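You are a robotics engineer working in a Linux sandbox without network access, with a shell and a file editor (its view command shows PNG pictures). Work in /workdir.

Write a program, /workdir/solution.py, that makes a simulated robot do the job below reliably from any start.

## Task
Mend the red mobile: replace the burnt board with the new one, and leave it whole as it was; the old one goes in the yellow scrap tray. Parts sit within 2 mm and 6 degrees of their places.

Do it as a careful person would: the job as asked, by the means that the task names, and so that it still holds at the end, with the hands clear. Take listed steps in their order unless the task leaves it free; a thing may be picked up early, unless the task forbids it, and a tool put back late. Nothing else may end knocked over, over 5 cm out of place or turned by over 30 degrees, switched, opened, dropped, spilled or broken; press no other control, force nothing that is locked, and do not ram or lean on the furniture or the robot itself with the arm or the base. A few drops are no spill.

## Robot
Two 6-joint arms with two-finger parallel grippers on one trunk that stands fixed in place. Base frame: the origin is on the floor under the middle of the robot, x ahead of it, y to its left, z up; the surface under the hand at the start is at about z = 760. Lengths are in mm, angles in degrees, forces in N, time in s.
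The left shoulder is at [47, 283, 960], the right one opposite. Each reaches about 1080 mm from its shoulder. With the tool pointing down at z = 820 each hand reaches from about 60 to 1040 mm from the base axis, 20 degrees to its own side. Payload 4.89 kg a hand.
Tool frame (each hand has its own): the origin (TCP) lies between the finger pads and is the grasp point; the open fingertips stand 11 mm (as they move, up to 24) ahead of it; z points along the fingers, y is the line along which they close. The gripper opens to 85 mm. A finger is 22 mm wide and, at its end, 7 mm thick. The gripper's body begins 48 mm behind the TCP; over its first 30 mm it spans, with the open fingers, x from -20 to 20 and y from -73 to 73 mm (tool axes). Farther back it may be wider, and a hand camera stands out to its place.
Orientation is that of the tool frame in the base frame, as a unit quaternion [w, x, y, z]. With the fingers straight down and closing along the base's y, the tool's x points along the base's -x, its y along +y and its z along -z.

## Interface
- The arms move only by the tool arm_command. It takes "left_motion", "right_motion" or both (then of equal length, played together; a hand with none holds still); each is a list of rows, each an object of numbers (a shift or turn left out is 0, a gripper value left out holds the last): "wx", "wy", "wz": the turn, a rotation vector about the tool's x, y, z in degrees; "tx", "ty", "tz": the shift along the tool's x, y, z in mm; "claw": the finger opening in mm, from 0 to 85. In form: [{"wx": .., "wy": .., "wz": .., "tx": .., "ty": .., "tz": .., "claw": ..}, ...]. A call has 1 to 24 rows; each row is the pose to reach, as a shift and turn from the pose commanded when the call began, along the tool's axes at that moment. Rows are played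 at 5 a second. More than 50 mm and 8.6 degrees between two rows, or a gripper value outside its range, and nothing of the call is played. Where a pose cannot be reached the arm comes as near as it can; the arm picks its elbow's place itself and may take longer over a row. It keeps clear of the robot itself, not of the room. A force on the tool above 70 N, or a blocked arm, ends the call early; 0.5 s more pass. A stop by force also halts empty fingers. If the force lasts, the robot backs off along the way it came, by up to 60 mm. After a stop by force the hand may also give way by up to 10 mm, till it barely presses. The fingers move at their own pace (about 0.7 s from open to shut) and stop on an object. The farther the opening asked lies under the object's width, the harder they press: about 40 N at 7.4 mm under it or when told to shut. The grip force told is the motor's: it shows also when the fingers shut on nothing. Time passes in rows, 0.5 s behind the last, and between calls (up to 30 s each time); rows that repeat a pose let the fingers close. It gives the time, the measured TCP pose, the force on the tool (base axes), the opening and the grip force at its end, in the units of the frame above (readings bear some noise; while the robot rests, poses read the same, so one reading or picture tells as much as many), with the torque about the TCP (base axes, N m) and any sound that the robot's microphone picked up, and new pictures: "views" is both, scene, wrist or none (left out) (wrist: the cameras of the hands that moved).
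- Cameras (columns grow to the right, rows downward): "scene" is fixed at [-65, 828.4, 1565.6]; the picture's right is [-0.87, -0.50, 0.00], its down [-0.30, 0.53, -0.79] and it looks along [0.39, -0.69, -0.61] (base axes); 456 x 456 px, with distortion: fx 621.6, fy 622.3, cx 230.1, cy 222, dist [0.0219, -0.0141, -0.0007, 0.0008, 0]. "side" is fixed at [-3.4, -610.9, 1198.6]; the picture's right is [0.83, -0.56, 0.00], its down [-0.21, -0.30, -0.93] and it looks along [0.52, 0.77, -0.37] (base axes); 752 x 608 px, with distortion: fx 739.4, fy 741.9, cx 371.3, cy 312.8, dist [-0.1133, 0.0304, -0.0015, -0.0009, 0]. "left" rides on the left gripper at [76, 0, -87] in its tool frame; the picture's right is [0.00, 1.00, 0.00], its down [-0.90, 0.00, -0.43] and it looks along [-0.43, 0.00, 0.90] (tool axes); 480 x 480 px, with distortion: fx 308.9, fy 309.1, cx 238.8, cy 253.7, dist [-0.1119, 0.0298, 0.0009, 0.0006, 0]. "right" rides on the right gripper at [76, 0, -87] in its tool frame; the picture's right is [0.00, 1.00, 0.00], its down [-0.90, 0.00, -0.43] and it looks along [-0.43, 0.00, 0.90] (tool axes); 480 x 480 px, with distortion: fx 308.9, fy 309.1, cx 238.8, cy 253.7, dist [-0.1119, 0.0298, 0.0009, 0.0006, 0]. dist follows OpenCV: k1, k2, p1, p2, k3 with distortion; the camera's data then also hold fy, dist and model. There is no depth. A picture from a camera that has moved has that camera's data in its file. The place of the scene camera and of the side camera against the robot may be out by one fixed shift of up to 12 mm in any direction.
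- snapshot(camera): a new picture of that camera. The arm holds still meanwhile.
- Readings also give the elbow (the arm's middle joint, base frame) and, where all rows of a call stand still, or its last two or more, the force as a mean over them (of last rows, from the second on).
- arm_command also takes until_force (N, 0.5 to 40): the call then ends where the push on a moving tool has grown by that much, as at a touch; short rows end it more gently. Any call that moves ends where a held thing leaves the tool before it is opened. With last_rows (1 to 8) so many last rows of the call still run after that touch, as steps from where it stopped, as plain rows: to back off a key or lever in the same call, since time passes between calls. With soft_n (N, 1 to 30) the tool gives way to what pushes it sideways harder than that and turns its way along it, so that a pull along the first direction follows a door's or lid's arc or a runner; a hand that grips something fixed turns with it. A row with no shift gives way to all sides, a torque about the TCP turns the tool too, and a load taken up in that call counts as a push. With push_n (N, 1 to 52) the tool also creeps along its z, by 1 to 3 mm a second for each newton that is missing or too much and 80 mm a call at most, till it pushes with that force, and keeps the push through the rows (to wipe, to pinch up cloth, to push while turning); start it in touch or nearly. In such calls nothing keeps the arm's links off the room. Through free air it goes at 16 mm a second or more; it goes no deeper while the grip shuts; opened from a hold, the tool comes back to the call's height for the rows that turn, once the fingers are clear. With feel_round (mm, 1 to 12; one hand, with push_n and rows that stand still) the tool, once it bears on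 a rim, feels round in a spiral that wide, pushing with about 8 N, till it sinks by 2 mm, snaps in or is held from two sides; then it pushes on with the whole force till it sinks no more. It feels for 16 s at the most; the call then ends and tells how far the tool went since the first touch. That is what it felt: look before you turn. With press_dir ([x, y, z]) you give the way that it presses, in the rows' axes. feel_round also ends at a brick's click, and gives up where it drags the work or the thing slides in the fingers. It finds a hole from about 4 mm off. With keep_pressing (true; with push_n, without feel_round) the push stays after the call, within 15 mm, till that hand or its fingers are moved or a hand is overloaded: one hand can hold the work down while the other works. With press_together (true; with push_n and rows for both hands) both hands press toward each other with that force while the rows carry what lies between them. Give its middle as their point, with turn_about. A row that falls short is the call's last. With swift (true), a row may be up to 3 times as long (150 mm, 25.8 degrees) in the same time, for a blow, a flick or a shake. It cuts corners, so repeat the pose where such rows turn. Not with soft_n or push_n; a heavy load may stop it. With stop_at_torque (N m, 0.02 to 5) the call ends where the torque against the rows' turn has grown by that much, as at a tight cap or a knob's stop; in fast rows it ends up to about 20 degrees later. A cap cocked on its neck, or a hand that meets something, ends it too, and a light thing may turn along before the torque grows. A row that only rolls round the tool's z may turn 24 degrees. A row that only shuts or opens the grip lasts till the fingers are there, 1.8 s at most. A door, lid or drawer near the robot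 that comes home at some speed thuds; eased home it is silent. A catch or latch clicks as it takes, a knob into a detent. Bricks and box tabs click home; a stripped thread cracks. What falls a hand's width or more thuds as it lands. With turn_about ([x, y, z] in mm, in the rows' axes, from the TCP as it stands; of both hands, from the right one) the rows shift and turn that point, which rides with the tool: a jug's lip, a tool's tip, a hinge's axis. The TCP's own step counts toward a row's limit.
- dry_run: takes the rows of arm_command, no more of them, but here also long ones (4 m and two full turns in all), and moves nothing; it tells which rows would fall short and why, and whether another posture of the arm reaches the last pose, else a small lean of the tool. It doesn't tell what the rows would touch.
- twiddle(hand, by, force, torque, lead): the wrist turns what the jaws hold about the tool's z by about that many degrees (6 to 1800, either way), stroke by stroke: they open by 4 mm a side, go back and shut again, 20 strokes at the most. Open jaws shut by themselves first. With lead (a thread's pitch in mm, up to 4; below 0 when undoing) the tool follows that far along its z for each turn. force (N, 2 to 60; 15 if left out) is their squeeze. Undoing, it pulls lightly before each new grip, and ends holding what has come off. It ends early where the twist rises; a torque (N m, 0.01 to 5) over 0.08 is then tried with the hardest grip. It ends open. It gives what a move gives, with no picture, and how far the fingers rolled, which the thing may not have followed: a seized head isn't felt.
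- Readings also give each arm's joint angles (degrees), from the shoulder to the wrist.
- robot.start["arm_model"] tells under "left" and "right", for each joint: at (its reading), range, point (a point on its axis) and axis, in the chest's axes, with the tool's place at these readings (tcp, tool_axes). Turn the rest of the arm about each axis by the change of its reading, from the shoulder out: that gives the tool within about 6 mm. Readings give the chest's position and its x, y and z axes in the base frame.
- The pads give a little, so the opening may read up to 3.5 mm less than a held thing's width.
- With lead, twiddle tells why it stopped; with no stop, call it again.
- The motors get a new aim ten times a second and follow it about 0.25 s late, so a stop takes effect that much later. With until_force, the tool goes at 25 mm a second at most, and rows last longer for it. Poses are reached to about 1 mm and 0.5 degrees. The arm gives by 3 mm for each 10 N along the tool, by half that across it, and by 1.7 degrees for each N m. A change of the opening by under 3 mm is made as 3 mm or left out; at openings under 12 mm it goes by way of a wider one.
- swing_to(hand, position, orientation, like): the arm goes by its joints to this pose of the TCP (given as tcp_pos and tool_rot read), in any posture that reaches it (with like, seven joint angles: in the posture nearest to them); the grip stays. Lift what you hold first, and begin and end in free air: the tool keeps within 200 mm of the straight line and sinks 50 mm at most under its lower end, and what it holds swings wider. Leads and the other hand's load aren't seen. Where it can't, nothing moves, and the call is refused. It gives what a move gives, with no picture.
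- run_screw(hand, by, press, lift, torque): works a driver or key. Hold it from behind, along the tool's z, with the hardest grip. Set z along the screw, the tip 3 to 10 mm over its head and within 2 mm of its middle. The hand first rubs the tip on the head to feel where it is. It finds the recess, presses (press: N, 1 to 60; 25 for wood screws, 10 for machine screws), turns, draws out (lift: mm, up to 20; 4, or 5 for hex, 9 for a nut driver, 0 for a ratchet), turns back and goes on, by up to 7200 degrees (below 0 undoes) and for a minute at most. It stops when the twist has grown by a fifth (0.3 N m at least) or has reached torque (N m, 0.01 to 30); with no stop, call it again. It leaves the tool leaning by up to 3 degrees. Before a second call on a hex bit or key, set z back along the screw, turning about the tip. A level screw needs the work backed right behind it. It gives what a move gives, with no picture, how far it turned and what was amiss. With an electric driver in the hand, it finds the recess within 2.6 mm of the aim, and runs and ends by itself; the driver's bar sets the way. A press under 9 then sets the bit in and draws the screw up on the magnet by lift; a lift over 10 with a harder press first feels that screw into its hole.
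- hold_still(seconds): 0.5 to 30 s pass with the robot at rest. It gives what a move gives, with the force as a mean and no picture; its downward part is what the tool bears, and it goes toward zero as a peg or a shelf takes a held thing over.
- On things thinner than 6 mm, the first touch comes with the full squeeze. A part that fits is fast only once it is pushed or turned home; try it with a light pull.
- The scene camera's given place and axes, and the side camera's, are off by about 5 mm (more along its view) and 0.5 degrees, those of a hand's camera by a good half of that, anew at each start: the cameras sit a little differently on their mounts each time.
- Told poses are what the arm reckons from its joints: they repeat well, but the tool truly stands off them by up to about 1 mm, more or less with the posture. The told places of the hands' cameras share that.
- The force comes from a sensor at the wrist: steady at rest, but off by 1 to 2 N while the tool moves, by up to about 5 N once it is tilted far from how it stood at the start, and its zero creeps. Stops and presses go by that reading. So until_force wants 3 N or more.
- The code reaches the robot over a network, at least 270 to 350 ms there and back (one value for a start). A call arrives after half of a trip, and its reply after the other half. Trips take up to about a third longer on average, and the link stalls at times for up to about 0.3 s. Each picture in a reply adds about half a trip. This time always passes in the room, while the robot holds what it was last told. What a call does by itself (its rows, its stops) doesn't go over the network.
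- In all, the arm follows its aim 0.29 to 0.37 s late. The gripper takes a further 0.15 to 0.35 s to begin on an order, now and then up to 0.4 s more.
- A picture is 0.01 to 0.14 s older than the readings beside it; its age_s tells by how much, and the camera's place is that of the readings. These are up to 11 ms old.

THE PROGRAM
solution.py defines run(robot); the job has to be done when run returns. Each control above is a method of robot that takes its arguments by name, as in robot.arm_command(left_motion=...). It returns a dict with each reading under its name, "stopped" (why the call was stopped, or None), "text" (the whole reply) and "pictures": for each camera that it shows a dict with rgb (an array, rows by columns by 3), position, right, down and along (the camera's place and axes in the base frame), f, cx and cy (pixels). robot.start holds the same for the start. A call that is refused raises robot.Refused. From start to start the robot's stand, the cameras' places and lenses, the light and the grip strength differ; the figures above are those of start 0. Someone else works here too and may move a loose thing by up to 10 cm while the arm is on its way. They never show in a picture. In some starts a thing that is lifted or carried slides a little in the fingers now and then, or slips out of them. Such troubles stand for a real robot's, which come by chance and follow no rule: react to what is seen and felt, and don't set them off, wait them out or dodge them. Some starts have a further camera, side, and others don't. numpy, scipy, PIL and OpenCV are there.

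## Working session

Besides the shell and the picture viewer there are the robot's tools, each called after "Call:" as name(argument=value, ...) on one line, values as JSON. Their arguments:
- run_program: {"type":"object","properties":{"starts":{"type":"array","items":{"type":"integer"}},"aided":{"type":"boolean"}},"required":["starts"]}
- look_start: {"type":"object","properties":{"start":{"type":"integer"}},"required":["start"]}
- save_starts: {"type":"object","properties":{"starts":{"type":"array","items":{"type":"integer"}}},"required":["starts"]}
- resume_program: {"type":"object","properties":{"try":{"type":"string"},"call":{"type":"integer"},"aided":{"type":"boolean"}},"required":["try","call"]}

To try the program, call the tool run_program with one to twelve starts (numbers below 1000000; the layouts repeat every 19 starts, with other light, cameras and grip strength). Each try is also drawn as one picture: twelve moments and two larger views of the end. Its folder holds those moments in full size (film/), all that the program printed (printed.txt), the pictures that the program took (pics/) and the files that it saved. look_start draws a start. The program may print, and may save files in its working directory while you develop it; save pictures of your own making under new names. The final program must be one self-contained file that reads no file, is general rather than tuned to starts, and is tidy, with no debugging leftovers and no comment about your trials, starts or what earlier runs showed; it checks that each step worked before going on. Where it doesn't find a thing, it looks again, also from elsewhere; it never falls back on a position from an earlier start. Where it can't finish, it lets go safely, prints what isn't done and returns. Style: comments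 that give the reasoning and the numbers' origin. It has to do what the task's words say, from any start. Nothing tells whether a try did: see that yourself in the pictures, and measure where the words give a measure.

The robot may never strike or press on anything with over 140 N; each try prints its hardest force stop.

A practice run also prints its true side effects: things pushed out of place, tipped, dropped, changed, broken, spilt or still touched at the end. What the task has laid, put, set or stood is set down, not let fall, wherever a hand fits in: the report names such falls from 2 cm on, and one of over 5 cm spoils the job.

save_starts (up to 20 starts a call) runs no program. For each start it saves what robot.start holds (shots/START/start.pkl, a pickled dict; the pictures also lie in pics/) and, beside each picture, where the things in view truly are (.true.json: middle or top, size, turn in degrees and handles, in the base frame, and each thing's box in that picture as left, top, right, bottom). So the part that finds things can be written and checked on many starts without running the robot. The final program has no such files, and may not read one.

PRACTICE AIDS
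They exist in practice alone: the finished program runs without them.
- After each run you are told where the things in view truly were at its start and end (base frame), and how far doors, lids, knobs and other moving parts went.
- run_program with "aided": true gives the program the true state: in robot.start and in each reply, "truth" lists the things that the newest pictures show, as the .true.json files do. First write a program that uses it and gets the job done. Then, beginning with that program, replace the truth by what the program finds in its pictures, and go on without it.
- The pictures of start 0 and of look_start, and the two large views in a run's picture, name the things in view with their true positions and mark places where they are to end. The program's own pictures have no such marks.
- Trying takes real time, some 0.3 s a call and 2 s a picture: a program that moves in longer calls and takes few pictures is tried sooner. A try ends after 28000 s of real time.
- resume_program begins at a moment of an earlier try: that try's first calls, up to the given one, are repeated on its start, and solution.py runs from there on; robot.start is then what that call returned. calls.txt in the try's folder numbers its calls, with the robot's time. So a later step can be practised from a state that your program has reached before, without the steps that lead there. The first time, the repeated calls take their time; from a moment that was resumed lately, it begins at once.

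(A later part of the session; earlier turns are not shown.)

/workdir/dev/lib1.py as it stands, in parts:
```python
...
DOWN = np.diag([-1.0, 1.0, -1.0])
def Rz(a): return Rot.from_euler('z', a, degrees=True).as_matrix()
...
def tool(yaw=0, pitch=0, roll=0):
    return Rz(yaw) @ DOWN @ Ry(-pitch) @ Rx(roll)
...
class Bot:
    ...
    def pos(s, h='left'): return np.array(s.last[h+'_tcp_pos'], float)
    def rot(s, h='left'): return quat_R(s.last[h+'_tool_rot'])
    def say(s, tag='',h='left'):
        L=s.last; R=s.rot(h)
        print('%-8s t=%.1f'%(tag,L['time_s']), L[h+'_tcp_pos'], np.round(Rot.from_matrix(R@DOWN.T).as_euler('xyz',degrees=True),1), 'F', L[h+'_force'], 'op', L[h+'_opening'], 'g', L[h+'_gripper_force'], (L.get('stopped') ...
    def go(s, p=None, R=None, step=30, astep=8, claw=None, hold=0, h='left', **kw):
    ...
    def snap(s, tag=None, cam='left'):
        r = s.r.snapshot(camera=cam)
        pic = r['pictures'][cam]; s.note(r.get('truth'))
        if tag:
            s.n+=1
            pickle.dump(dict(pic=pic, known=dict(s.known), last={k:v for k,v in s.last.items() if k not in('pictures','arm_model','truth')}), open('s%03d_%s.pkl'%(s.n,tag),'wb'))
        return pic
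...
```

```bash
cd /workdir; cut -c1-170 runs/008_start1/printed.txt
```

```text
t=6.2 err [-0.3  0.1 -0.2] [ 0.   -0.16 -0.  ] [29.2, 6.9, 0.0, 92.0, 99.0, 90.1, -60.7]  d=[-81.3 -86.9  73.7] w=[  0.   0. -90.]
t=8.5 err [-0.1  0.  -0.2] [0.08 0.08 0.16] [35.4, 30.9, 0.0, 93.7, 124.6, 90.1, -54.6]  d=[  40. -100. -220.] w=[0. 0. 0.]
t=10.4 err [-0.2 -0.3  0.1] [-0.08 -0.08  0.16] [35.4, 30.9, 0.0, 93.8, 124.7, 90.1, -54.5] still
t=12.2 err [-0.2 -0.3  0.1] [-0.08 -0.08  0.16] [35.4, 30.9, 0.0, 93.8, 124.7, 90.1, -54.5] still
t=13.4 err [-0.2 -0.3  0.1] [-0.08 -0.08  0.16] [35.4, 30.9, 0.0, 93.8, 124.7, 90.1, -54.5] same d=[0. 0. 0.] w=[0. 0. 0.]
t=14.7 err [-0.2 -0.3  0.1] [-0.08 -0.08  0.16] [35.4, 30.9, 0.0, 93.8, 124.7, 90.1, -54.5] same d=[0. 0. 0.] w=[0. 0. 0.]
t=15.8 err [-0.4 -0.3  0.1] [-0.08 -0.08  0.16] [35.4, 30.9, 0.0, 93.8, 124.7, 90.1, -54.5]  d=[0.2 0.  0. ] w=[0. 0. 0.]
t=17.0 err [-0.6 -0.3  0.1] [-0.08 -0.08  0.16] [35.4, 30.9, 0.0, 93.8, 124.7, 90.1, -54.5]  d=[0.2 0.  0. ] w=[0. 0. 0.]
t=18.2 err [-0.8 -0.3  0.1] [-0.08 -0.08  0.16] [35.4, 30.9, 0.0, 93.8, 124.7, 90.1, -54.5]  d=[0.2 0.  0. ] w=[0. 0. 0.]
t=19.4 err [-0.1  0.   0. ] [-0.08 -0.08  0.16] [35.3, 30.9, 0.0, 93.7, 124.7, 90.1, -54.6]  d=[0.5 0.  0. ] w=[0. 0. 0.]
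t=20.6 err [ 0.  -0.1  0. ] [-0.08 -0.08  0.16] [35.3, 30.9, 0.0, 93.7, 124.7, 90.1, -54.6]  d=[-0.2  0.   0. ] w=[0. 0. 0.]
t=21.8 err [ 0.2 -0.1  0. ] [-0.08 -0.08  0.16] [35.3, 30.9, 0.0, 93.7, 124.7, 90.1, -54.6]  d=[-0.2  0.   0. ] w=[0. 0. 0.]
t=23.1 err [ 0.4 -0.1  0. ] [-0.08 -0.08  0.16] [35.3, 30.9, 0.0, 93.7, 124.7, 90.1, -54.6]  d=[-0.2  0.   0. ] w=[0. 0. 0.]
t=24.4 err [0.2 0.4 0.1] [-0.08 -0.08  0.16] [35.3, 30.8, 0.0, 93.8, 124.8, 90.1, -54.6]  d=[-0.5  0.   0. ] w=[0. 0. 0.]
t=25.6 err [0.1 0.  0. ] [-0.08 -0.08  0.16] [35.3, 30.9, 0.0, 93.7, 124.7, 90.1, -54.6]  d=[1. 0. 0.] w=[0. 0. 0.]
t=26.7 err [0.4 0.2 0.4] [-0.08 -0.08  0.16] [35.2, 31.1, 0.0, 93.4, 124.6, 90.1, -54.7]  d=[2. 0. 0.] w=[0. 0. 0.]
t=27.9 err [ 0.2 -0.4  0.2] [-0.08 -0.08  0.16] [35.3, 31.0, 0.0, 93.5, 124.6, 90.1, -54.6]  d=[-1.  0.  0.] w=[0. 0. 0.]
t=29.1 err [0.4 0.4 0.1] [-0.08 -0.08  0.16] [35.3, 30.8, 0.0, 93.8, 124.8, 90.1, -54.6]  d=[-2.  0.  0.] w=[0. 0. 0.]
t=30.4 err [-0.3 -0.4  0.1] [-0.08 -0.08  0.16] [35.2, 31.2, 0.0, 93.1, 124.4, 90.1, -54.8]  d=[5. 0. 0.] w=[0. 0. 0.]
t=31.5 err [0.6 0.5 0. ] [ 0.   -0.16  0.08] [35.3, 30.8, 0.0, 93.8, 124.8, 90.1, -54.6]  d=[-5.  0.  0.] w=[0. 0. 0.]
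t=32.7 err [-0.1 -0.2  0.1] [ 0.   -0.16  0.08] [34.4, 32.4, 0.0, 91.1, 123.6, 90.1, -55.6]  d=[20.  0.  0.] w=[0. 0. 0.]
t=34.0 err [ 0.  -0.1  0. ] [ 0.   -0.16  0.08] [35.4, 30.8, 0.0, 93.8, 124.8, 90.1, -54.5]  d=[-20.   0.   0.] w=[0. 0. 0.]
t=35.2 err [-0.1 -0.4 -0.1] [ 0.   -0.16  0.08] [35.4, 30.8, 0.0, 93.8, 124.7, 90.1, -54.5]  d=[0.  0.2 0. ] w=[0. 0. 0.]
t=36.4 err [-0.1 -0.6  0. ] [ 0.   -0.16  0.08] [35.4, 30.8, 0.0, 93.8, 124.7, 90.1, -54.5]  d=[0.  0.2 0. ] w=[0. 0. 0.]
t=37.6 err [ 0.5 -0.   0.3] [ 0.   -0.16  0.08] [35.3, 30.8, 0.0, 93.9, 124.8, 90.1, -54.6]  d=[0.  0.2 0. ] w=[0. 0. 0.]
t=38.8 err [ 0.3 -0.7  0.2] [ 0.   -0.16  0.08] [35.3, 30.8, 0.0, 93.9, 124.8, 90.1, -54.6]  d=[0.  0.5 0. ] w=[0. 0. 0.]
t=40.0 err [ 0.3 -0.5  0.2] [ 0.   -0.16  0.08] [35.3, 30.8, 0.0, 93.9, 124.8, 90.1, -54.6]  d=[ 0.  -0.2  0. ] w=[0. 0. 0.]
t=41.3 err [ 0.3 -0.3  0.2] [ 0.   -0.16  0.08] [35.3, 30.8, 0.0, 93.9, 124.8, 90.1, -54.6]  d=[ 0.  -0.2  0. ] w=[0. 0. 0.]
t=42.5 err [ 0.3 -0.1  0.2] [ 0.   -0.16  0.08] [35.3, 30.8, 0.0, 93.9, 124.8, 90.1, -54.6]  d=[ 0.  -0.2  0. ] w=[0. 0. 0.]
t=43.7 err [0.3 0.4 0.2] [ 0.   -0.16  0.08] [35.3, 30.8, 0.0, 93.9, 124.8, 90.1, -54.6]  d=[ 0.  -0.5  0. ] w=[0. 0. 0.]
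t=45.0 err [ 0.3 -0.6  0.2] [ 0.   -0.16  0.08] [35.3, 30.8, 0.0, 93.9, 124.8, 90.1, -54.6]  d=[0. 1. 0.] w=[0. 0. 0.]
t=46.2 err [ 0.  -0.2  0.1] [ 0.   -0.16  0.08] [35.2, 30.6, 0.0, 94.2, 124.9, 90.1, -54.8]  d=[0. 2. 0.] w=[0. 0. 0.]
t=47.5 err [-0.4 -0.1  0.2] [ 0.   -0.16  0.08] [35.3, 30.7, 0.0, 94.1, 124.9, 90.1, -54.7]  d=[ 0. -1.  0.] w=[0. 0. 0.]
t=48.7 err [0.  0.7 0.1] [ 0.   -0.16  0.08] [35.3, 30.8, 0.0, 93.9, 124.8, 90.1, -54.6]  d=[ 0. -2.  0.] w=[0. 0. 0.]
t=49.9 err [-0.1  0.   0. ] [ 0.   -0.16  0.08] [35.0, 30.4, 0.0, 94.5, 125.1, 90.1, -54.9]  d=[0. 5. 0.] w=[0. 0. 0.]
t=51.1 err [0.  0.2 0.1] [ 0.   -0.16  0.08] [35.4, 30.8, 0.0, 93.8, 124.7, 90.1, -54.5]  d=[ 0. -5.  0.] w=[0. 0. 0.]
t=52.4 err [-0.2 -0.4 -0.1] [ 0.   -0.16  0.08] [33.9, 29.2, 0.0, 96.5, 125.9, 90.0, -56.0]  d=[ 0. 20.  0.] w=[0. 0. 0.]
t=53.5 err [0.  0.1 0. ] [ 0.08 -0.08  0.08] [35.4, 30.9, 0.0, 93.7, 124.6, 90.1, -54.5]  d=[  0. -20.   0.] w=[0. 0. 0.]
t=54.8 err [ 0.   0.1 -0.1] [ 0.   -0.16  0.08] [35.4, 30.8, 0.0, 93.8, 124.7, 90.1, -54.6]  d=[0.  0.  0.2] w=[0. 0. 0.]
t=56.0 err [ 0.   0.1 -0.3] [ 0.   -0.16  0.08] [35.4, 30.8, 0.0, 93.8, 124.7, 90.1, -54.6]  d=[0.  0.  0.2] w=[0. 0. 0.]
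t=57.2 err [ 0.   0.1 -0.5] [ 0.   -0.16  0.08] [35.4, 30.8, 0.0, 93.8, 124.7, 90.1, -54.6]  d=[0.  0.  0.2] w=[0. 0. 0.]
t=58.4 err [0.1 0.  0.2] [ 0.   -0.16  0.08] [35.4, 30.8, 0.0, 93.7, 124.6, 90.1, -54.6]  d=[0.  0.  0.5] w=[0. 0. 0.]
t=59.6 err [0.1 0.  0.4] [ 0.   -0.16  0.08] [35.4, 30.8, 0.0, 93.7, 124.6, 90.1, -54.6]  d=[ 0.   0.  -0.2] w=[0. 0. 0.]
t=60.8 err [0.1 0.  0.6] [ 0.   -0.16  0.08] [35.4, 30.8, 0.0, 93.7, 124.6, 90.1, -54.6]  d=[ 0.   0.  -0.2] w=[0. 0. 0.]
t=62.0 err [0. 0. 0.] [ 0.   -0.16  0.08] [35.4, 30.8, 0.0, 93.8, 124.7, 90.1, -54.6]  d=[ 0.   0.  -0.2] w=[0. 0. 0.]
t=63.2 err [0.  0.  0.8] [ 0.   -0.16  0.08] [35.4, 30.8, 0.0, 93.8, 124.7, 90.1, -54.6]  d=[ 0.   0.  -0.5] w=[0. 0. 0.]
t=64.4 err [ 0.   0.  -0.2] [ 0.   -0.16  0.08] [35.4, 30.8, 0.0, 93.8, 124.7, 90.1, -54.6]  d=[0. 0. 1.] w=[0. 0. 0.]
t=65.6 err [0.1 0.1 0.4] [ 0.   -0.16  0.08] [35.4, 30.6, 0.0, 93.7, 124.3, 90.1, -54.6]  d=[0. 0. 2.] w=[0. 0. 0.]
t=66.8 err [ 0.1 -0.1  0.3] [ 0.   -0.16  0.08] [35.4, 30.7, 0.0, 93.7, 124.5, 90.1, -54.6]  d=[ 0.  0. -1.] w=[0. 0. 0.]
t=68.0 err [0.  0.1 0.4] [ 0.   -0.16  0.08] [35.4, 30.8, 0.0, 93.8, 124.7, 90.1, -54.6]  d=[ 0.  0. -2.] w=[0. 0. 0.]
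t=69.2 err [0.1 0.2 0.4] [ 0.   -0.16  0.08] [35.4, 30.4, 0.0, 93.6, 124.1, 90.1, -54.6]  d=[0. 0. 5.] w=[0. 0. 0.]
t=70.4 err [0.2 0.2 0.5] [ 0.   -0.16  0.08] [35.4, 30.8, 0.0, 93.8, 124.7, 90.1, -54.6]  d=[ 0.  0. -5.] w=[0. 0. 0.]
t=71.7 err [0.2 0.2 0.1] [ 0.   -0.16  0.08] [35.4, 29.3, 0.0, 92.8, 122.2, 90.1, -54.6]  d=[ 0.  0. 20.] w=[0. 0. 0.]
t=72.9 err [0.2 0.3 0.4] [ 0.   -0.16  0.08] [35.4, 30.8, 0.0, 93.8, 124.7, 90.1, -54.6]  d=[  0.   0. -20.] w=[0. 0. 0.]
t=74.0 err [0.1 0.4 0.3] [ 0.   -0.16 -0.02] [35.4, 30.8, 0.0, 93.8, 124.7, 90.1, -54.6]  d=[0. 0. 0.] w=[0.  0.  0.1]
t=75.2 err [0.1 0.4 0.3] [ 0.   -0.16 -0.12] [35.4, 30.8, 0.0, 93.8, 124.7, 90.1, -54.6]  d=[0. 0. 0.] w=[0.  0.  0.1]
t=76.5 err [0.1 0.4 0.3] [ 0.   -0.16 -0.22] [35.4, 30.8, 0.0, 93.8, 124.7, 90.1, -54.6]  d=[0. 0. 0.] w=[0.  0.  0.1]
t=77.7 err [0.1 0.4 0.3] [ 0.   -0.16  0.07] [35.4, 30.8, 0.0, 93.8, 124.7, 90.1, -54.1]  d=[0. 0. 0.] w=[0.  0.  0.2]
t=78.9 err [0.1 0.4 0.3] [ 0.   -0.16 -0.23] [35.4, 30.8, 0.0, 93.8, 124.7, 90.1, -54.1]  d=[0. 0. 0.] w=[0.  0.  0.3]
t=80.2 err [0.1 0.4 0.3] [ 0.   -0.16 -0.13] [35.4, 30.8, 0.0, 93.8, 124.7, 90.1, -54.1]  d=[0. 0. 0.] w=[ 0.   0.  -0.1]
t=81.5 err [0.1 0.4 0.3] [ 0.   -0.16 -0.03] [35.4, 30.8, 0.0, 93.8, 124.7, 90.1, -54.1]  d=[0. 0. 0.] w=[ 0.   0.  -0.1]
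t=82.7 err [0.1 0.4 0.3] [ 0.   -0.16  0.07] [35.4, 30.8, 0.0, 93.8, 124.7, 90.1, -54.1]  d=[0. 0. 0.] w=[ 0.   0.  -0.1]
t=84.0 err [0.1 0.4 0.3] [ 0.   -0.16  0.27] [35.4, 30.8, 0.0, 93.8, 124.7, 90.1, -54.1]  d=[0. 0. 0.] w=[ 0.   0.  -0.2]
t=85.2 err [0.1 0.4 0.3] [ 0.   -0.16  0.08] [35.4, 30.8, 0.0, 93.8, 124.7, 90.1, -54.6]  d=[0. 0. 0.] w=[ 0.   0.  -0.3]
t=86.5 err [0.1 0.4 0.3] [-0.   -0.16  0.11] [35.4, 30.8, 0.0, 93.8, 124.7, 90.1, -55.6]  d=[0. 0. 0.] w=[ 0.  0. -1.]
t=87.6 err [0.1 0.4 0.3] [ 0.   -0.16  0.08] [35.4, 30.8, 0.0, 93.8, 124.7, 90.1, -54.6]  d=[0. 0. 0.] w=[0. 0. 1.]
t=88.8 err [0.1 0.4 0.3] [ 0.08 -0.08 -0.22] [35.4, 30.8, 0.0, 93.8, 124.7, 90.1, -49.8]  d=[0. 0. 0.] w=[0. 0. 5.]
t=90.1 err [0.1 0.4 0.3] [ 0.   -0.16 -0.08] [35.4, 30.8, 0.0, 93.8, 124.7, 90.1, -54.7]  d=[0. 0. 0.] w=[ 0.  0. -5.]
t=91.3 err [0.1 0.4 0.3] [-0.1  -0.16 -0.08] [35.4, 30.8, 0.0, 93.8, 124.7, 90.1, -54.7]  d=[0. 0. 0.] w=[ 0.1  0.  -0. ]
t=92.5 err [0.1 0.4 0.3] [-0.2  -0.16 -0.08] [35.4, 30.8, 0.0, 93.8, 124.7, 90.1, -54.7]  d=[0. 0. 0.] w=[0.1 0.  0. ]
t=93.7 err [0.1 0.4 0.3] [-0.3  -0.16 -0.08] [35.4, 30.8, 0.0, 93.8, 124.7, 90.1, -54.7]  d=[0. 0. 0.] w=[ 0.1  0.  -0. ]
t=94.9 err [0.1 0.4 0.1] [-0.01  0.16 -0.08] [35.5, 31.0, 0.0, 93.4, 124.0, 90.4, -54.6]  d=[0. 0. 0.] w=[ 0.2 -0.   0. ]
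t=96.1 err [0.2 0.4 0.3] [ 0.09 -0.08 -0.08] [35.6, 31.1, 0.0, 93.3, 123.9, 90.8, -54.4]  d=[0. 0. 0.] w=[ 0.3 -0.  -0. ]
t=97.3 err [0.1 0.4 0.2] [ 0.19 -0.08 -0.08] [35.6, 31.1, 0.0, 93.2, 123.9, 90.8, -54.4]  d=[0. 0. 0.] w=[-0.1 -0.  -0. ]
t=98.5 err [0.1 0.5 0.2] [-0.03  0.08 -0.08] [35.5, 31.0, 0.0, 93.4, 124.1, 90.3, -54.6]  d=[0. 0. 0.] w=[-0.1 -0.  -0. ]
t=99.8 err [0.2 0.5 0.2] [ 0.07  0.08 -0.08] [35.5, 31.0, 0.0, 93.4, 124.1, 90.3, -54.6]  d=[0. 0. 0.] w=[-0.1 -0.  -0. ]
t=101.0 err [0.2 0.5 0.2] [ 0.27  0.08 -0.08] [35.5, 31.0, 0.0, 93.4, 124.1, 90.3, -54.6]  d=[0. 0. 0.] w=[-0.2  0.  -0. ]
t=102.3 err [0.2 0.5 0.2] [ 0.    0.32 -0.16] [35.3, 30.9, 0.0, 93.6, 124.3, 89.8, -54.8]  d=[0. 0. 0.] w=[-0.3 -0.  -0. ]
t=103.5 err [-0.2 -0.1  0.3] [ 0.03 -0.16 -0.16] [35.1, 30.5, 0.0, 94.5, 125.8, 89.3, -55.0]  d=[0. 0. 0.] w=[-1.  0. -0.]
t=104.7 err [0.1 0.1 0.4] [ 0.08 -0.08 -0.08] [35.4, 30.9, 0.0, 93.7, 124.6, 90.1, -54.6]  d=[0. 0. 0.] w=[ 1. -0.  0.]
t=105.8 err [ 0.5 -0.2  0.3] [-0.05  0.08  0.  ] [36.8, 32.4, 0.0, 90.3, 119.7, 93.9, -53.1]  d=[0. 0. 0.] w=[5. 0. 0.]
t=107.0 err [-0.3 -0.2  0.3] [-0.08  0.08 -0.  ] [35.4, 30.9, 0.0, 93.7, 124.5, 89.9, -54.7]  d=[0. 0. 0.] w=[-5. -0.  0.]
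t=108.4 err [ 0.54 -0.17  0.5 ] [ 0.  0. -0.] [39.5, 31.9, 0.0, 91.9, 123.8, 89.9, -50.6]  d=[-29.  -36.8   0. ] w=[0. 0. 0.]
t=109.8 err [ 0.  -0.2  0.3] [-0.24  0.08 -0.  ] [35.3, 30.9, 0.0, 93.7, 124.6, 89.8, -54.7] back d=[29.  36.8  0. ] w=[0. 0. 0.]
t=111.6 err [-0.2  0.  -0.3] [-0.08  0.08 -0.  ] [35.3, 32.4, 0.0, 94.7, 127.1, 89.9, -54.7] down d=[  0.   0. -20.] w=[0. 0. 0.]
    cam [ 7.638e+01 -2.000e-02 -8.711e+01] ['stopped', 'text', 'taken', 'truth', 'pictures']
t=113.7 err [-0.08 -0.34  0.1 ] [ 0.  0. -0.] [45.0, 32.4, 0.0, 91.1, 123.5, 90.0, -45.0]  d=[-76.7 -77.4  20. ] w=[0. 0. 0.]
t=115.3 err [-0.2  0.3  0.3] [-0.16  0.16 -0.  ] [35.2, 30.8, 0.0, 93.8, 124.6, 89.7, -54.8] back d=[76.7 77.4  0. ] w=[0. 0. 0.]
t=117.3 err [-0.3  0.1  0.3] [-0.08  0.08 -0.  ] [35.3, 32.4, 0.0, 94.7, 127.1, 89.9, -54.7] down d=[  0.   0. -20.] w=[0. 0. 0.]
    cam [ 7.638e+01  8.000e-02 -8.691e+01] ['stopped', 'text', 'taken', 'truth', 'pictures']
t=119.2 err [ 0.14 -0.44  0.  ] [-0.32 -0.   -0.  ] [30.9, 24.4, 0.0, 104.3, 128.9, 89.8, -59.2]  d=[-14.9  66.   20. ] w=[0. 0. 0.]
t=120.6 err [ 0.1 -0.3  0. ] [ 0.08  0.24 -0.  ] [35.3, 30.9, 0.0, 93.6, 124.4, 90.0, -54.7] back d=[ 14.9 -66.    0. ] w=[0. 0. 0.]
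t=122.6 err [-0.1 -0.5  0.3] [-0.08  0.08 -0.  ] [35.3, 32.5, 0.0, 94.6, 127.0, 89.9, -54.7] down d=[  0.   0. -20.] w=[0. 0. 0.]
    cam [ 7.638e+01  8.000e-02 -8.701e+01] ['stopped', 'text', 'taken', 'truth', 'pictures']
t=124.4 err [-0.13  0.18 -0.3 ] [-0.16 -0.   -0.  ] [34.2, 25.4, 0.0, 102.7, 128.2, 89.8, -55.9]  d=[-31.5  36.7  20. ] w=[0. 0. 0.]
t=125.8 err [ 0.2  0.3 -0.1] [-0.    0.16 -0.  ] [35.3, 30.9, 0.0, 93.7, 124.4, 89.9, -54.8] back d=[ 31.5 -36.7   0. ] w=[0. 0. 0.]
t=127.6 err [0.3 0.2 0.2] [-0.08  0.08 -0.  ] [35.3, 32.4, 0.0, 94.6, 127.0, 89.9, -54.8] down d=[  0.   0. -20.] w=[0. 0. 0.]
    cam [ 76.28  -0.12 -87.11] ['stopped', 'text', 'taken', 'truth', 'pictures']
t=129.7 err [ 0.01 -0.21 -0.5 ] [-0.16 -0.   -0.  ] [31.7, 22.4, 0.0, 107.4, 130.0, 89.8, -58.4]  d=[-36.5  69.6  20. ] w=[0. 0. 0.]
t=131.2 err [ 0.2  0.3 -0.1] [ 0.08  0.24 -0.  ] [35.3, 30.9, 0.0, 93.6, 124.4, 89.9, -54.7] back d=[ 36.5 -69.6   0. ] w=[0. 0. 0.]
t=132.9 err [0.3 0.2 0.1] [-0.08  0.08 -0.  ] [35.3, 32.4, 0.0, 94.6, 127.1, 89.9, -54.8] down d=[  0.   0. -20.] w=[0. 0. 0.]
    cam [ 76.28  -0.12 -87.01] ['stopped', 'text', 'taken', 'truth', 'pictures']
t=135.2 err [ 0.13 -0.04  0.2 ] [-0.    0.16 -0.  ] [41.5, 36.8, 0.0, 83.5, 120.2, 89.9, -48.5]  d=[-14.7 -79.6  20. ] w=[0. 0. 0.]
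t=136.8 err [ 0.1 -0.4  0.1] [-0.24  0.08 -0.  ] [35.3, 30.9, 0.0, 93.7, 124.7, 89.8, -54.7] back d=[14.7 79.6  0. ] w=[0. 0. 0.]
t=138.6 err [-0.4 -0.3  0.3] [-0.08  0.08 -0.  ] [35.3, 32.4, 0.0, 94.7, 127.1, 89.9, -54.7] down d=[  0.   0. -20.] w=[0. 0. 0.]
    cam [ 76.28  -0.12 -86.91] ['stopped', 'text', 'taken', 'truth', 'pictures']
```

```bash
cd /workdir; grep -E "^hover" runs/009_start12/printed.txt | cut -c1-100; awk '($2>211&&$2<218)||($2>254&&$2<261)||($2>297&&$2<304)' runs/009_start12/calls.txt
cd dev; cat > e9.py <<'E'
def probe(b,g,zh,zl,dx,dy,da,name):
    # turn about the part's middle
    R=tool(-90+da)
    off=SPEC[name][0]
    c=np.array(g)-[0,off]+[dx,dy]
    p=c+Rz(da)[:2,1]*off
    b.go([*p,zh],R,hold=1)
    b.go([*p,zl],R,step=0.8,until_force=3)
    e=b.pos()[:2]-g
    yaw=Rot.from_matrix(b.rot()@DOWN.T).as_euler('xyz',degrees=True)[2]+90
    print('probe',dx,dy,da,'meas',np.round(e,1),round(yaw,1),'z',b.pos()[2],'F',b.last['left_force'],'stopped' if b.last['stopped'] else '', b.last.get('heard',''))
    b.go([*p,zh],R)
def run(robot):
    b = Bot(robot); b.say('start')
    z=b.pos()[2]
    name={47:'battery cover',28:'new board',34:'small battery',33:'aerial clip'}[int(round(b.last['left_opening']))]
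    g=np.array([405,-10+{'battery cover':0,'new board':-12,'small battery':-20,'aerial clip':18}[name]+SPEC[name][0]],float)
    b.C['left']=[b.pos(),tool(-90)]
    zh=z+0.5; zl=z-9
    print(name,g)
    probe(b,g,zh,zl,0,0,0,name)
    for d in [0.5,1,1.5,2,3]:
        for s in (1,-1): probe(b,g,zh,zl,s*d,0,0,name)
    b.snap()
    for d in [0.5,1,1.5,2,3]:
        for s in (1,-1): probe(b,g,zh,zl,0,s*d,0,name)
    b.snap()
    for d in [1,2,3,5]:
        for s in (1,-1): probe(b,g,zh,zl,0,0,s*d,name)
    probe(b,g,zh,zl,0,0,0,name)
    b.snap()
E
cat lib1.py e9.py > ../solution.py
```

```text
hover    t=49.2 [289.9, -60.4, 796.7] [  0.2  -0.3 -90. ] F [-0.1, 0.0, 0.7] op 46.7 g 29.9  
hover    t=91.4 [290.6, 36.9, 797.2] [ -0.2   0.  -89.9] F [-0.5, 0.8, 0.2] op 32.8 g 20.4  
hover    t=116.0 [290.5, 100.1, 797.2] [ -0.2   0.  -89.9] F [0.3, 1.0, -0.3] op 33.9 g 20.9  
hover    t=153.2 [395.2, -184.2, 803.3] [ -0.2   0.  -89.9] F [-0.7, 0.0, 0.6] op 28.1 g 20.2  
hover    t=213.6 [405.6, 9.0, 818.9] [ -0.1  -0.1 -89.9] F [-0.4, 0.8, 0.7] op 28.1 g 17.3  
hover    t=257.1 [405.2, -30.4, 818.9] [ -0.2  -0.1 -90. ] F [0.1, 0.1, 0.1] op 33.9 g 20.3  
hover    t=300.0 [405.9, 10.2, 820.8] [  0.   -0.2 -90.2] F [0.3, 0.7, 0.3] op 33.1 g 17.7  
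hover    t=356.6 [405.4, -10.1, 816.9] [  0.   -0.2 -90. ] F [-0.5, 0.0, 0.1] op 46.7 g 29.9  
138 211.6 s arm_command
139 212.0 s snapshot
140 213.6 s arm_command
141 213.9 s snapshot
142 217.0 s arm_command
166 255.1 s arm_command
167 255.5 s snapshot
168 257.1 s arm_command
169 257.5 s snapshot
170 260.6 s arm_command
194 298.2 s arm_command
195 298.6 s snapshot
196 300.0 s arm_command
197 300.3 s snapshot
198 303.8 s arm_command
```

Call:
resume_program(try="runs/009_start12", call=140, aided=true)

```text
start 12: the program crashed; ended at 214 s after 0 calls; force stops 0; side effects: kp board is still touched; picture: runs/011_start12/film.png
truly, at the start (base frame, mm): new board middle [415.0, 165.0, 777.0], turned -90.0 degrees; keypad shell middle [405.0, -10.0, 787.0], turned -90.0 degrees; battery cover middle [405.0, -10.0, 792.0], turned -90.0 degrees; yellow scrap tray top [395.0, -215.0, 770.0], turned -90.0 degrees; leaflet middle [595.0, 30.0, 893.0], turned -90.0 degrees; suction cup middle [600.0, 290.0, 781.0], turned 90.0 degrees; scrap tray middle [395.0, -215.0, 775.0], turned -90.0 degrees; cleaning brush middle [762.0, -267.0, 772.0], turned 63.0 degrees; sim card middle [730.0, -405.0, 762.0], turned 92.0 degrees; precision screwdriver middle [736.0, -227.0, 770.0], turned 61.0 degrees; sim card middle [730.0, -426.0, 762.0], turned -177.0 degrees; volume key middle [713.0, -457.0, 763.0], turned 67.0 degrees; phone holder middle [405.0, -17.0, 775.0], turned -90.0 degrees; sim tray middle [737.0, -448.0, 765.0], turned 95.0 degrees; fingerprint sensor middle [761.0, -419.0, 763.0], turned 86.0 degrees; screwdriver swivel cap middle [766.0, -175.0, 770.0], turned to -0.0 degrees (shut 0.0, open 360.0)
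truly, at the end (base frame, mm): new board middle [405.0, -21.0, 796.0], turned -90.0 degrees; small battery middle [290.0, 100.0, 769.0], turned -90.0 degrees; keypad shell middle [405.0, -10.0, 787.0], turned -90.0 degrees; aerial clip middle [290.0, 35.0, 769.0], turned -90.0 degrees; battery cover middle [290.0, -60.0, 772.0], turned -90.0 degrees; burnt board middle [394.0, -215.0, 774.0], turned -90.0 degrees; yellow scrap tray top [395.0, -215.0, 770.0], turned -90.0 degrees; phone holder middle [405.0, -17.0, 775.0], turned -90.0 degrees; job board middle [355.0, -10.0, 766.0], turned -90.0 degrees; leaflet middle [595.0, 30.0, 893.0], turned -90.0 degrees; scrap tray middle [395.0, -215.0, 775.0], turned -90.0 degrees; picture frame middle [503.0, -676.0, 818.0], turned 90.0 degrees; suction cup middle [600.0, 290.0, 781.0], turned 90.0 degrees; inner frame middle [785.0, -108.0, 766.0], turned -1.0 degrees; back cover middle [789.0, -105.0, 761.0], turned 1.0 degrees; screwdriver swivel cap middle [766.0, -175.0, 770.0], turned to -0.0 degrees (shut 0.0, open 360.0)
truly, parts that move: screwdriver swivel cap turns from 0 (shut) to 360 (open) degrees: -0 at the start, -0 to -0 on the way, -0 at the end
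       truth new board [405.0, -21.0, 796.0] -90.0 0 [792.0, 800.0]
       truth keypad shell [405.0, -10.0, 787.0] -90.0 0 [782.0, 791.0]
       truth battery cover [290.0, -60.0, 772.0] -90.0 0 [766.0, 777.0]
       truth phone holder [405.0, -17.0, 775.0] -90.0 0 [766.0, 785.0]
       truth leaflet [595.0, 30.0, 893.0] -90.0 0 [760.0, 1025.0]
       truth scrap tray [395.0, -215.0, 775.0] -90.0 0 [766.0, 784.0]
start    t=213.6 [405.5, 8.8, 818.8] [ -0.1  -0.1 -89.8] F [-0.4, 0.8, 0.7] op 28.1 g 17.5  
Traceback (most recent call last):
  File "solution.py", line 85, in run
    g=np.array([405,-10+{'battery cover':0,'new board':-12,'small battery':-20,'aerial clip':18}[name]+SPEC[name][0]],float)
                                                                                                       ^^^^
NameError: name 'SPEC' is not defined
```

Call:
resume_program(try="runs/009_start12", call=168, aided=true)

```text
start 12: the program crashed; ended at 257 s after 0 calls; force stops 0; side effects: kp battery is still touched; picture: runs/012_start12/film.png
truly, at the start (base frame, mm): new board middle [415.0, 165.0, 777.0], turned -90.0 degrees; keypad shell middle [405.0, -10.0, 787.0], turned -90.0 degrees; battery cover middle [405.0, -10.0, 792.0], turned -90.0 degrees; yellow scrap tray top [395.0, -215.0, 770.0], turned -90.0 degrees; leaflet middle [595.0, 30.0, 893.0], turned -90.0 degrees; suction cup middle [600.0, 290.0, 781.0], turned 90.0 degrees; scrap tray middle [395.0, -215.0, 775.0], turned -90.0 degrees; cleaning brush middle [762.0, -267.0, 772.0], turned 63.0 degrees; sim card middle [730.0, -405.0, 762.0], turned 92.0 degrees; precision screwdriver middle [736.0, -227.0, 770.0], turned 61.0 degrees; sim card middle [730.0,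 -426.0, 762.0], turned -177.0 degrees; volume key middle [713.0, -457.0, 763.0], turned 67.0 degrees; phone holder middle [405.0, -17.0, 775.0], turned -90.0 degrees; sim tray middle [737.0, -448.0, 765.0], turned 95.0 degrees; fingerprint sensor middle [761.0, -419.0, 763.0], turned 86.0 degrees; screwdriver swivel cap middle [766.0, -175.0, 770.0], turned to -0.0 degrees (shut 0.0, open 360.0)
truly, at the end (base frame, mm): new board middle [405.0, -22.0, 790.0], turned -90.0 degrees; small battery middle [405.0, -30.0, 796.0], turned -90.0 degrees; keypad shell middle [405.0, -10.0, 787.0], turned -90.0 degrees; aerial clip middle [290.0, 35.0, 769.0], turned -90.0 degrees; battery cover middle [290.0, -60.0, 772.0], turned -90.0 degrees; burnt board middle [394.0, -215.0, 774.0], turned -90.0 degrees; yellow scrap tray top [395.0, -215.0, 770.0], turned -90.0 degrees; phone holder middle [405.0, -17.0, 775.0], turned -90.0 degrees; job board middle [355.0, -10.0, 766.0], turned -90.0 degrees; scrap tray middle [395.0, -215.0, 775.0], turned -90.0 degrees; leaflet middle [595.0, 30.0, 893.0], turned -90.0 degrees; picture frame middle [503.0, -676.0, 818.0], turned 90.0 degrees; suction cup middle [600.0, 290.0, 781.0], turned 90.0 degrees; inner frame middle [785.0, -108.0, 766.0], turned -1.0 degrees; precision screwdriver middle [736.0, -227.0, 770.0], turned 61.0 degrees; screwdriver swivel cap middle [766.0, -175.0, 770.0], turned to -0.0 degrees (shut 0.0, open 360.0)
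truly, parts that move: screwdriver swivel cap turns from 0 (shut) to 360 (open) degrees: -0 at the start, -0 to -0 on the way, -0 at the end
       truth new board [405.0, -22.0, 790.0] -90.0 0 [786.0, 794.0]
       truth small battery [405.0, -30.0, 796.0] -90.0 0 [794.0, 799.0]
       truth keypad shell [405.0, -10.0, 787.0] -90.0 0 [782.0, 791.0]
       truth aerial clip [290.0, 35.0, 769.0] -90.0 0 [766.0, 772.0]
       truth battery cover [290.0, -60.0, 772.0] -90.0 0 [766.0, 777.0]
       truth burnt board [394.0, -215.0, 774.0] -90.0 0 [770.0, 777.0]
       truth phone holder [405.0, -17.0, 775.0] -90.0 0 [766.0, 785.0]
       truth scrap tray [395.0, -215.0, 775.0] -90.0 0 [766.0, 784.0]
       truth leaflet [595.0, 30.0, 893.0] -90.0 0 [760.0, 1025.0]
start    t=257.1 [405.4, -30.4, 818.8] [ -0.2  -0.1 -90. ] F [0.1, 0.1, 0.1] op 33.9 g 20.1  
Traceback (most recent call last):
  File "solution.py", line 85, in run
    g=np.array([405,-10+{'battery cover':0,'new board':-12,'small battery':-20,'aerial clip':18}[name]+SPEC[name][0]],float)
                                                                                                       ^^^^
NameError: name 'SPEC' is not defined
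```

Call:
resume_program(try="runs/009_start12", call=196, aided=true)

```text
start 12: the program crashed; ended at 300 s after 0 calls; force stops 0; side effects: kp aerial is still touched; picture: runs/013_start12/film.png
truly, at the start (base frame, mm): new board middle [415.0, 165.0, 777.0], turned -90.0 degrees; keypad shell middle [405.0, -10.0, 787.0], turned -90.0 degrees; battery cover middle [405.0, -10.0, 792.0], turned -90.0 degrees; yellow scrap tray top [395.0, -215.0, 770.0], turned -90.0 degrees; leaflet middle [595.0, 30.0, 893.0], turned -90.0 degrees; suction cup middle [600.0, 290.0, 781.0], turned 90.0 degrees; scrap tray middle [395.0, -215.0, 775.0], turned -90.0 degrees; cleaning brush middle [762.0, -267.0, 772.0], turned 63.0 degrees; sim card middle [730.0, -405.0, 762.0], turned 92.0 degrees; precision screwdriver middle [736.0, -227.0, 770.0], turned 61.0 degrees; sim card middle [730.0, -426.0, 762.0], turned -177.0 degrees; volume key middle [713.0, -457.0, 763.0], turned 67.0 degrees; phone holder middle [405.0, -17.0, 775.0], turned -90.0 degrees; sim tray middle [737.0, -448.0, 765.0], turned 95.0 degrees; fingerprint sensor middle [761.0, -419.0, 763.0], turned 86.0 degrees; screwdriver swivel cap middle [766.0, -175.0, 770.0], turned to -0.0 degrees (shut 0.0, open 360.0)
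truly, at the end (base frame, mm): new board middle [405.0, -22.0, 790.0], turned -90.0 degrees; small battery middle [405.0, -30.0, 791.0], turned -90.0 degrees; keypad shell middle [405.0, -10.0, 787.0], turned -90.0 degrees; aerial clip middle [405.0, 8.0, 800.0], turned -90.0 degrees; battery cover middle [290.0, -60.0, 772.0], turned -90.0 degrees; burnt board middle [394.0, -215.0, 774.0], turned -90.0 degrees; yellow scrap tray top [395.0, -215.0, 770.0], turned -90.0 degrees; phone holder middle [405.0, -17.0, 775.0], turned -90.0 degrees; job board middle [355.0, -10.0, 766.0], turned -90.0 degrees; leaflet middle [595.0, 30.0, 893.0], turned -90.0 degrees; scrap tray middle [395.0, -215.0, 775.0], turned -90.0 degrees; picture frame middle [503.0, -676.0, 818.0], turned 90.0 degrees; suction cup middle [600.0, 290.0, 781.0], turned 90.0 degrees; inner frame middle [785.0, -108.0, 766.0], turned -1.0 degrees; back cover middle [789.0, -105.0, 761.0], turned 1.0 degrees; screwdriver swivel cap middle [766.0, -175.0, 770.0], turned to -0.0 degrees (shut 0.0, open 360.0)
truly, parts that move: screwdriver swivel cap turns from 0 (shut) to 360 (open) degrees: -0 at the start, -0 to -0 on the way, -0 at the end
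       truth new board [405.0, -22.0, 790.0] -90.0 0 [786.0, 794.0]
       truth small battery [405.0, -30.0, 791.0] -90.0 0 [788.0, 794.0]
       truth keypad shell [405.0, -10.0, 787.0] -90.0 0 [782.0, 791.0]
       truth aerial clip [405.0, 8.0, 800.0] -90.0 3 [797.0, 804.0]
       truth battery cover [290.0, -60.0, 772.0] -90.0 0 [766.0, 777.0]
       truth burnt board [394.0, -215.0, 774.0] -90.0 0 [770.0, 777.0]
       truth phone holder [405.0, -17.0, 775.0] -90.0 0 [766.0, 785.0]
       truth leaflet [595.0, 30.0, 893.0] -90.0 0 [760.0, 1025.0]
       truth scrap tray [395.0, -215.0, 775.0] -90.0 0 [766.0, 784.0]
start    t=300.0 [405.8, 10.1, 820.7] [  0.   -0.2 -90.2] F [0.3, 0.7, 0.3] op 33.1 g 18.1  
Traceback (most recent call last):
  File "solution.py", line 85, in run
    g=np.array([405,-10+{'battery cover':0,'new board':-12,'small battery':-20,'aerial clip':18}[name]+SPEC[name][0]],float)
                                                                                                       ^^^^
NameError: name 'SPEC' is not defined
```

Call:
resume_program(try="runs/009_start12", call=233, aided=true)

```text
start 12: the program crashed; ended at 357 s after 0 calls; force stops 0; side effects: kp cover is still touched; picture: runs/014_start12/film.png
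truly, at the start (base frame, mm): new board middle [415.0, 165.0, 777.0], turned -90.0 degrees; keypad shell middle [405.0, -10.0, 787.0], turned -90.0 degrees; battery cover middle [405.0, -10.0, 792.0], turned -90.0 degrees; yellow scrap tray top [395.0, -215.0, 770.0], turned -90.0 degrees; leaflet middle [595.0, 30.0, 893.0], turned -90.0 degrees; suction cup middle [600.0, 290.0, 781.0], turned 90.0 degrees; scrap tray middle [395.0, -215.0, 775.0], turned -90.0 degrees; cleaning brush middle [762.0, -267.0, 772.0], turned 63.0 degrees; sim card middle [730.0, -405.0, 762.0], turned 92.0 degrees; precision screwdriver middle [736.0, -227.0, 770.0], turned 61.0 degrees; sim card middle [730.0, -426.0, 762.0], turned -177.0 degrees; volume key middle [713.0, -457.0, 763.0], turned 67.0 degrees; phone holder middle [405.0, -17.0, 775.0], turned -90.0 degrees; sim tray middle [737.0, -448.0, 765.0], turned 95.0 degrees; fingerprint sensor middle [761.0, -419.0, 763.0], turned 86.0 degrees; screwdriver swivel cap middle [766.0, -175.0, 770.0], turned to -0.0 degrees (shut 0.0, open 360.0)
truly, at the end (base frame, mm): keypad shell middle [405.0, -10.0, 787.0], turned -90.0 degrees; battery cover middle [405.0, -10.0, 799.0], turned -90.0 degrees; burnt board middle [395.0, -215.0, 774.0], turned -90.0 degrees; yellow scrap tray top [395.0, -215.0, 770.0], turned -90.0 degrees; phone holder middle [405.0, -17.0, 775.0], turned -90.0 degrees; job board middle [355.0, -10.0, 766.0], turned -90.0 degrees; leaflet middle [595.0, 30.0, 893.0], turned -90.0 degrees; scrap tray middle [395.0, -215.0, 775.0], turned -90.0 degrees; picture frame middle [503.0, -676.0, 818.0], turned 90.0 degrees; suction cup middle [600.0, 290.0, 781.0], turned 90.0 degrees; inner frame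 middle [785.0, -108.0, 766.0], turned -1.0 degrees; precision screwdriver middle [736.0, -227.0, 770.0], turned 61.0 degrees; back cover middle [789.0, -105.0, 761.0], turned 1.0 degrees; screwdriver swivel cap middle [766.0, -175.0, 770.0], turned to -0.0 degrees (shut 0.0, open 360.0); cleaning brush middle [762.0, -267.0, 772.0], turned 63.0 degrees
truly, parts that move: screwdriver swivel cap turns from 0 (shut) to 360 (open) degrees: -0 at the start, -0 to -0 on the way, -0 at the end
       truth new board [405.0, -22.0, 790.0] -90.0 0 [786.0, 794.0]
       truth small battery [405.0, -30.0, 791.0] -90.0 0 [788.0, 794.0]
       truth keypad shell [405.0, -10.0, 787.0] -90.0 0 [782.0, 791.0]
       truth battery cover [405.0, -10.0, 799.0] -90.0 0 [793.0, 804.0]
       truth burnt board [395.0, -215.0, 774.0] -90.0 0 [770.0, 777.0]
       truth phone holder [405.0, -17.0, 775.0] -90.0 0 [766.0, 785.0]
       truth leaflet [595.0, 30.0, 893.0] -90.0 0 [760.0, 1025.0]
       truth scrap tray [395.0, -215.0, 775.0] -90.0 0 [766.0, 784.0]
start    t=356.6 [405.3, -10.1, 817.0] [  0.   -0.2 -90. ] F [-0.5, 0.0, 0.1] op 46.7 g 29.8  
Traceback (most recent call last):
  File "solution.py", line 85, in run
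    g=np.array([405,-10+{'battery cover':0,'new board':-12,'small battery':-20,'aerial clip':18}[name]+SPEC[name][0]],float)
                                                                                                       ^^^^
NameError: name 'SPEC' is not defined
```

```bash
cd /workdir/dev; head -1 e7.py >> lib1.py; sed -i 1d e7.py; tail -2 lib1.py; cat lib1.py e9.py > ../solution.py; python3 -c "import ast;ast.parse(open('../solution.py').read())"
```

```text
        return np.array(target,float) - along*dist - R @ np.array([76,0,-87.]), R
SPEC={'battery cover':(0,47,3.0,40),'aerial clip':(2,33,1.5,25),'small battery':(0,34,2,25),'burnt board':(30.5,28,3.3,25),'new board':(30.5,28,3.3,25)}
```

Call:
resume_program(try="runs/009_start12", call=140, aided=true)

```text
start 12: the program ran to its end; ended at 378 s after 93 calls; force stops 0; side effects: kp board is still touched; picture: runs/015_start12/film.png
truly, at the start (base frame, mm): new board middle [415.0, 165.0, 777.0], turned -90.0 degrees; keypad shell middle [405.0, -10.0, 787.0], turned -90.0 degrees; battery cover middle [405.0, -10.0, 792.0], turned -90.0 degrees; yellow scrap tray top [395.0, -215.0, 770.0], turned -90.0 degrees; leaflet middle [595.0, 30.0, 893.0], turned -90.0 degrees; suction cup middle [600.0, 290.0, 781.0], turned 90.0 degrees; scrap tray middle [395.0, -215.0, 775.0], turned -90.0 degrees; cleaning brush middle [762.0, -267.0, 772.0], turned 63.0 degrees; sim card middle [730.0, -405.0, 762.0], turned 92.0 degrees; precision screwdriver middle [736.0, -227.0, 770.0], turned 61.0 degrees; sim card middle [730.0, -426.0, 762.0], turned -177.0 degrees; volume key middle [713.0, -457.0, 763.0], turned 67.0 degrees; phone holder middle [405.0, -17.0, 775.0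], turned -90.0 degrees; sim tray middle [737.0, -448.0, 765.0], turned 95.0 degrees; fingerprint sensor middle [761.0, -419.0, 763.0], turned 86.0 degrees; screwdriver swivel cap middle [766.0, -175.0, 770.0], turned to -0.0 degrees (shut 0.0, open 360.0)
truly, at the end (base frame, mm): new board middle [405.0, -22.0, 797.0], turned -90.0 degrees; small battery middle [290.0, 100.0, 769.0], turned -90.0 degrees; keypad shell middle [405.0, -10.0, 787.0], turned -90.0 degrees; aerial clip middle [290.0, 35.0, 769.0], turned -90.0 degrees; battery cover middle [290.0, -60.0, 772.0], turned -90.0 degrees; burnt board middle [394.0, -215.0, 774.0], turned -90.0 degrees; yellow scrap tray top [395.0, -215.0, 770.0], turned -90.0 degrees; phone holder middle [405.0, -17.0, 775.0], turned -90.0 degrees; job board middle [355.0, -10.0, 766.0], turned -90.0 degrees; leaflet middle [595.0, 30.0, 893.0], turned -90.0 degrees; scrap tray middle [395.0, -215.0, 775.0], turned -90.0 degrees; picture frame middle [503.0, -676.0, 818.0], turned 90.0 degrees; suction cup middle [600.0, 290.0, 781.0], turned 90.0 degrees; inner frame middle [785.0, -108.0, 766.0], turned -1.0 degrees; back cover middle [789.0, -105.0, 761.0], turned 1.0 degrees; screwdriver swivel cap middle [766.0, -175.0, 770.0], turned to -0.0 degrees (shut 0.0, open 360.0)
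truly, parts that move: screwdriver swivel cap turns from 0 (shut) to 360 (open) degrees: -0 at the start, -0 to -0 on the way, -0 at the end
-90.0 0 [760.0, 1025.0]
       truth scrap tray [395.0, -215.0, 775.0] -90.0 0 [766.0, 784.0]
start    t=213.6 [405.5, 8.8, 818.8] [ -0.1  -0.1 -89.8] F [-0.4, 0.8, 0.7] op 28.1 g 17.5  
new board [405.    8.5]
probe 0 0 0 meas [ 0.2 -0.2] 0.2 z 813.9 F [0.9, 0.9, 0.0] stopped 
probe 0.5 0 0 meas [ 0.3 -0.4] 0.2 z 814.5 F [0.0, 1.6, 0.6] stopped 
probe -0.5 0 0 meas [-0.9 -0.3] 0.2 z 815.0 F [-0.5, 0.4, 1.0] stopped 
probe 1 0 0 meas [ 1.  -0.5] 0.2 z 814.6 F [-0.6, -0.1, 1.5] stopped 
probe -1 0 0 meas [-1.2 -0.7] 0.2 z 815.1 F [0.6, 0.5, 1.0] stopped 
probe 1.5 0 0 meas [ 1.  -0.6] 0.2 z 814.5 F [-0.2, -0.3, 1.5] stopped 
probe -1.5 0 0 meas [-1.6 -0.3] 0.2 z 815.0 F [-0.5, 0.1, 0.5] stopped 
probe 2 0 0 meas [ 2.2 -0.4] 0.2 z 814.6 F [0.2, 0.8, 1.2] stopped 
probe -2 0 0 meas [-2.3 -0.6] 0.2 z 815.1 F [0.8, 0.2, 0.9] stopped 
probe 3 0 0 meas [ 2.9 -0.3] 0.2 z 814.9 F [0.0, 0.8, -0.2] stopped 
probe -3 0 0 meas [-2.9 -0.5] 0.2 z 814.9 F [0.2, -0.1, 1.0] stopped 
       truth new board [402.0, -22.0, 796.0] -90.0 0 [792.0, 800.0]
probe 0 0.5 0 meas [0.1 0.3] 0.2 z 813.0 F [-0.6, 0.6, 0.7] stopped 
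probe 0 -0.5 0 meas [-0.2 -1. ] 0.2 z 814.6 F [-0.2, 0.7, 0.1] stopped 
probe 0 1 0 meas [0.3 0.4] 0.2 z 813.0 F [0.3, 1.1, 1.3] stopped 
probe 0 -1 0 meas [ 0.1 -1.5] 0.2 z 814.8 F [0.3, 0.7, 0.7] stopped 
probe 0 1.5 0 meas [-0.1  0.5] 0.2 z 814.5 F [0.0, 0.5, 1.2] stopped 
probe 0 -1.5 0 meas [ 0.2 -1.6] -0.0 z 813.9 F [0.0, 0.8, 0.2] stopped 
probe 0 2 0 meas [-0.4  1.7] 0.0 z 815.0 F [0.2, 1.5, 1.7] stopped 
probe 0 -2 0 meas [-0.3 -2.1] 0.0 z 814.5 F [1.3, 0.4, 0.9] stopped 
probe 0 3 0 meas [-0.1  2.5] 0.0 z 814.7 F [0.4, 0.5, 1.4] stopped 
probe 0 -3 0 meas [-0.1 -3.8] 0.0 z 814.4 F [0.2, 0.3, 0.3] stopped 
       truth new board [405.0, -25.0, 796.0] -90.0 1 [792.0, 801.0]
probe 0 0 1 meas [-0.8 -0.2] 1.0 z 814.7 F [1.0, -0.3, 1.1] stopped 
probe 0 0 -1 meas [ 0.2 -0.5] -1.0 z 814.4 F [-0.2, 0.3, 0.8] stopped 
probe 0 0 2 meas [-1.1 -0.1] 2.1 z 814.7 F [0.5, 1.3, 0.8] stopped 
probe 0 0 -2 meas [ 0.9 -0.1] -1.9 z 814.5 F [0.2, 0.4, 1.0] stopped 
probe 0 0 3 meas [-1.5 -0.5] 2.8 z 815.1 F [0.6, 0.5, 1.0] stopped 
probe 0 0 -3 meas [ 1.6 -0.3] -2.8 z 814.8 F [0.3, 0.8, 0.5] stopped 
probe 0 0 5 meas [-2.9 -0.6] 4.9 z 814.9 F [-0.4, 0.9, 0.4] stopped 
probe 0 0 -5 meas [ 2.4 -0.5] -4.9 z 814.8 F [0.3, -0.2, 0.7] stopped 
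probe 0 0 0 meas [ 0.1 -0.5] 0.0 z 813.7 F [0.1, 0.7, 1.1] stopped 
       truth new board [405.0, -22.0, 796.0] -90.0 1 [792.0, 801.0]
```

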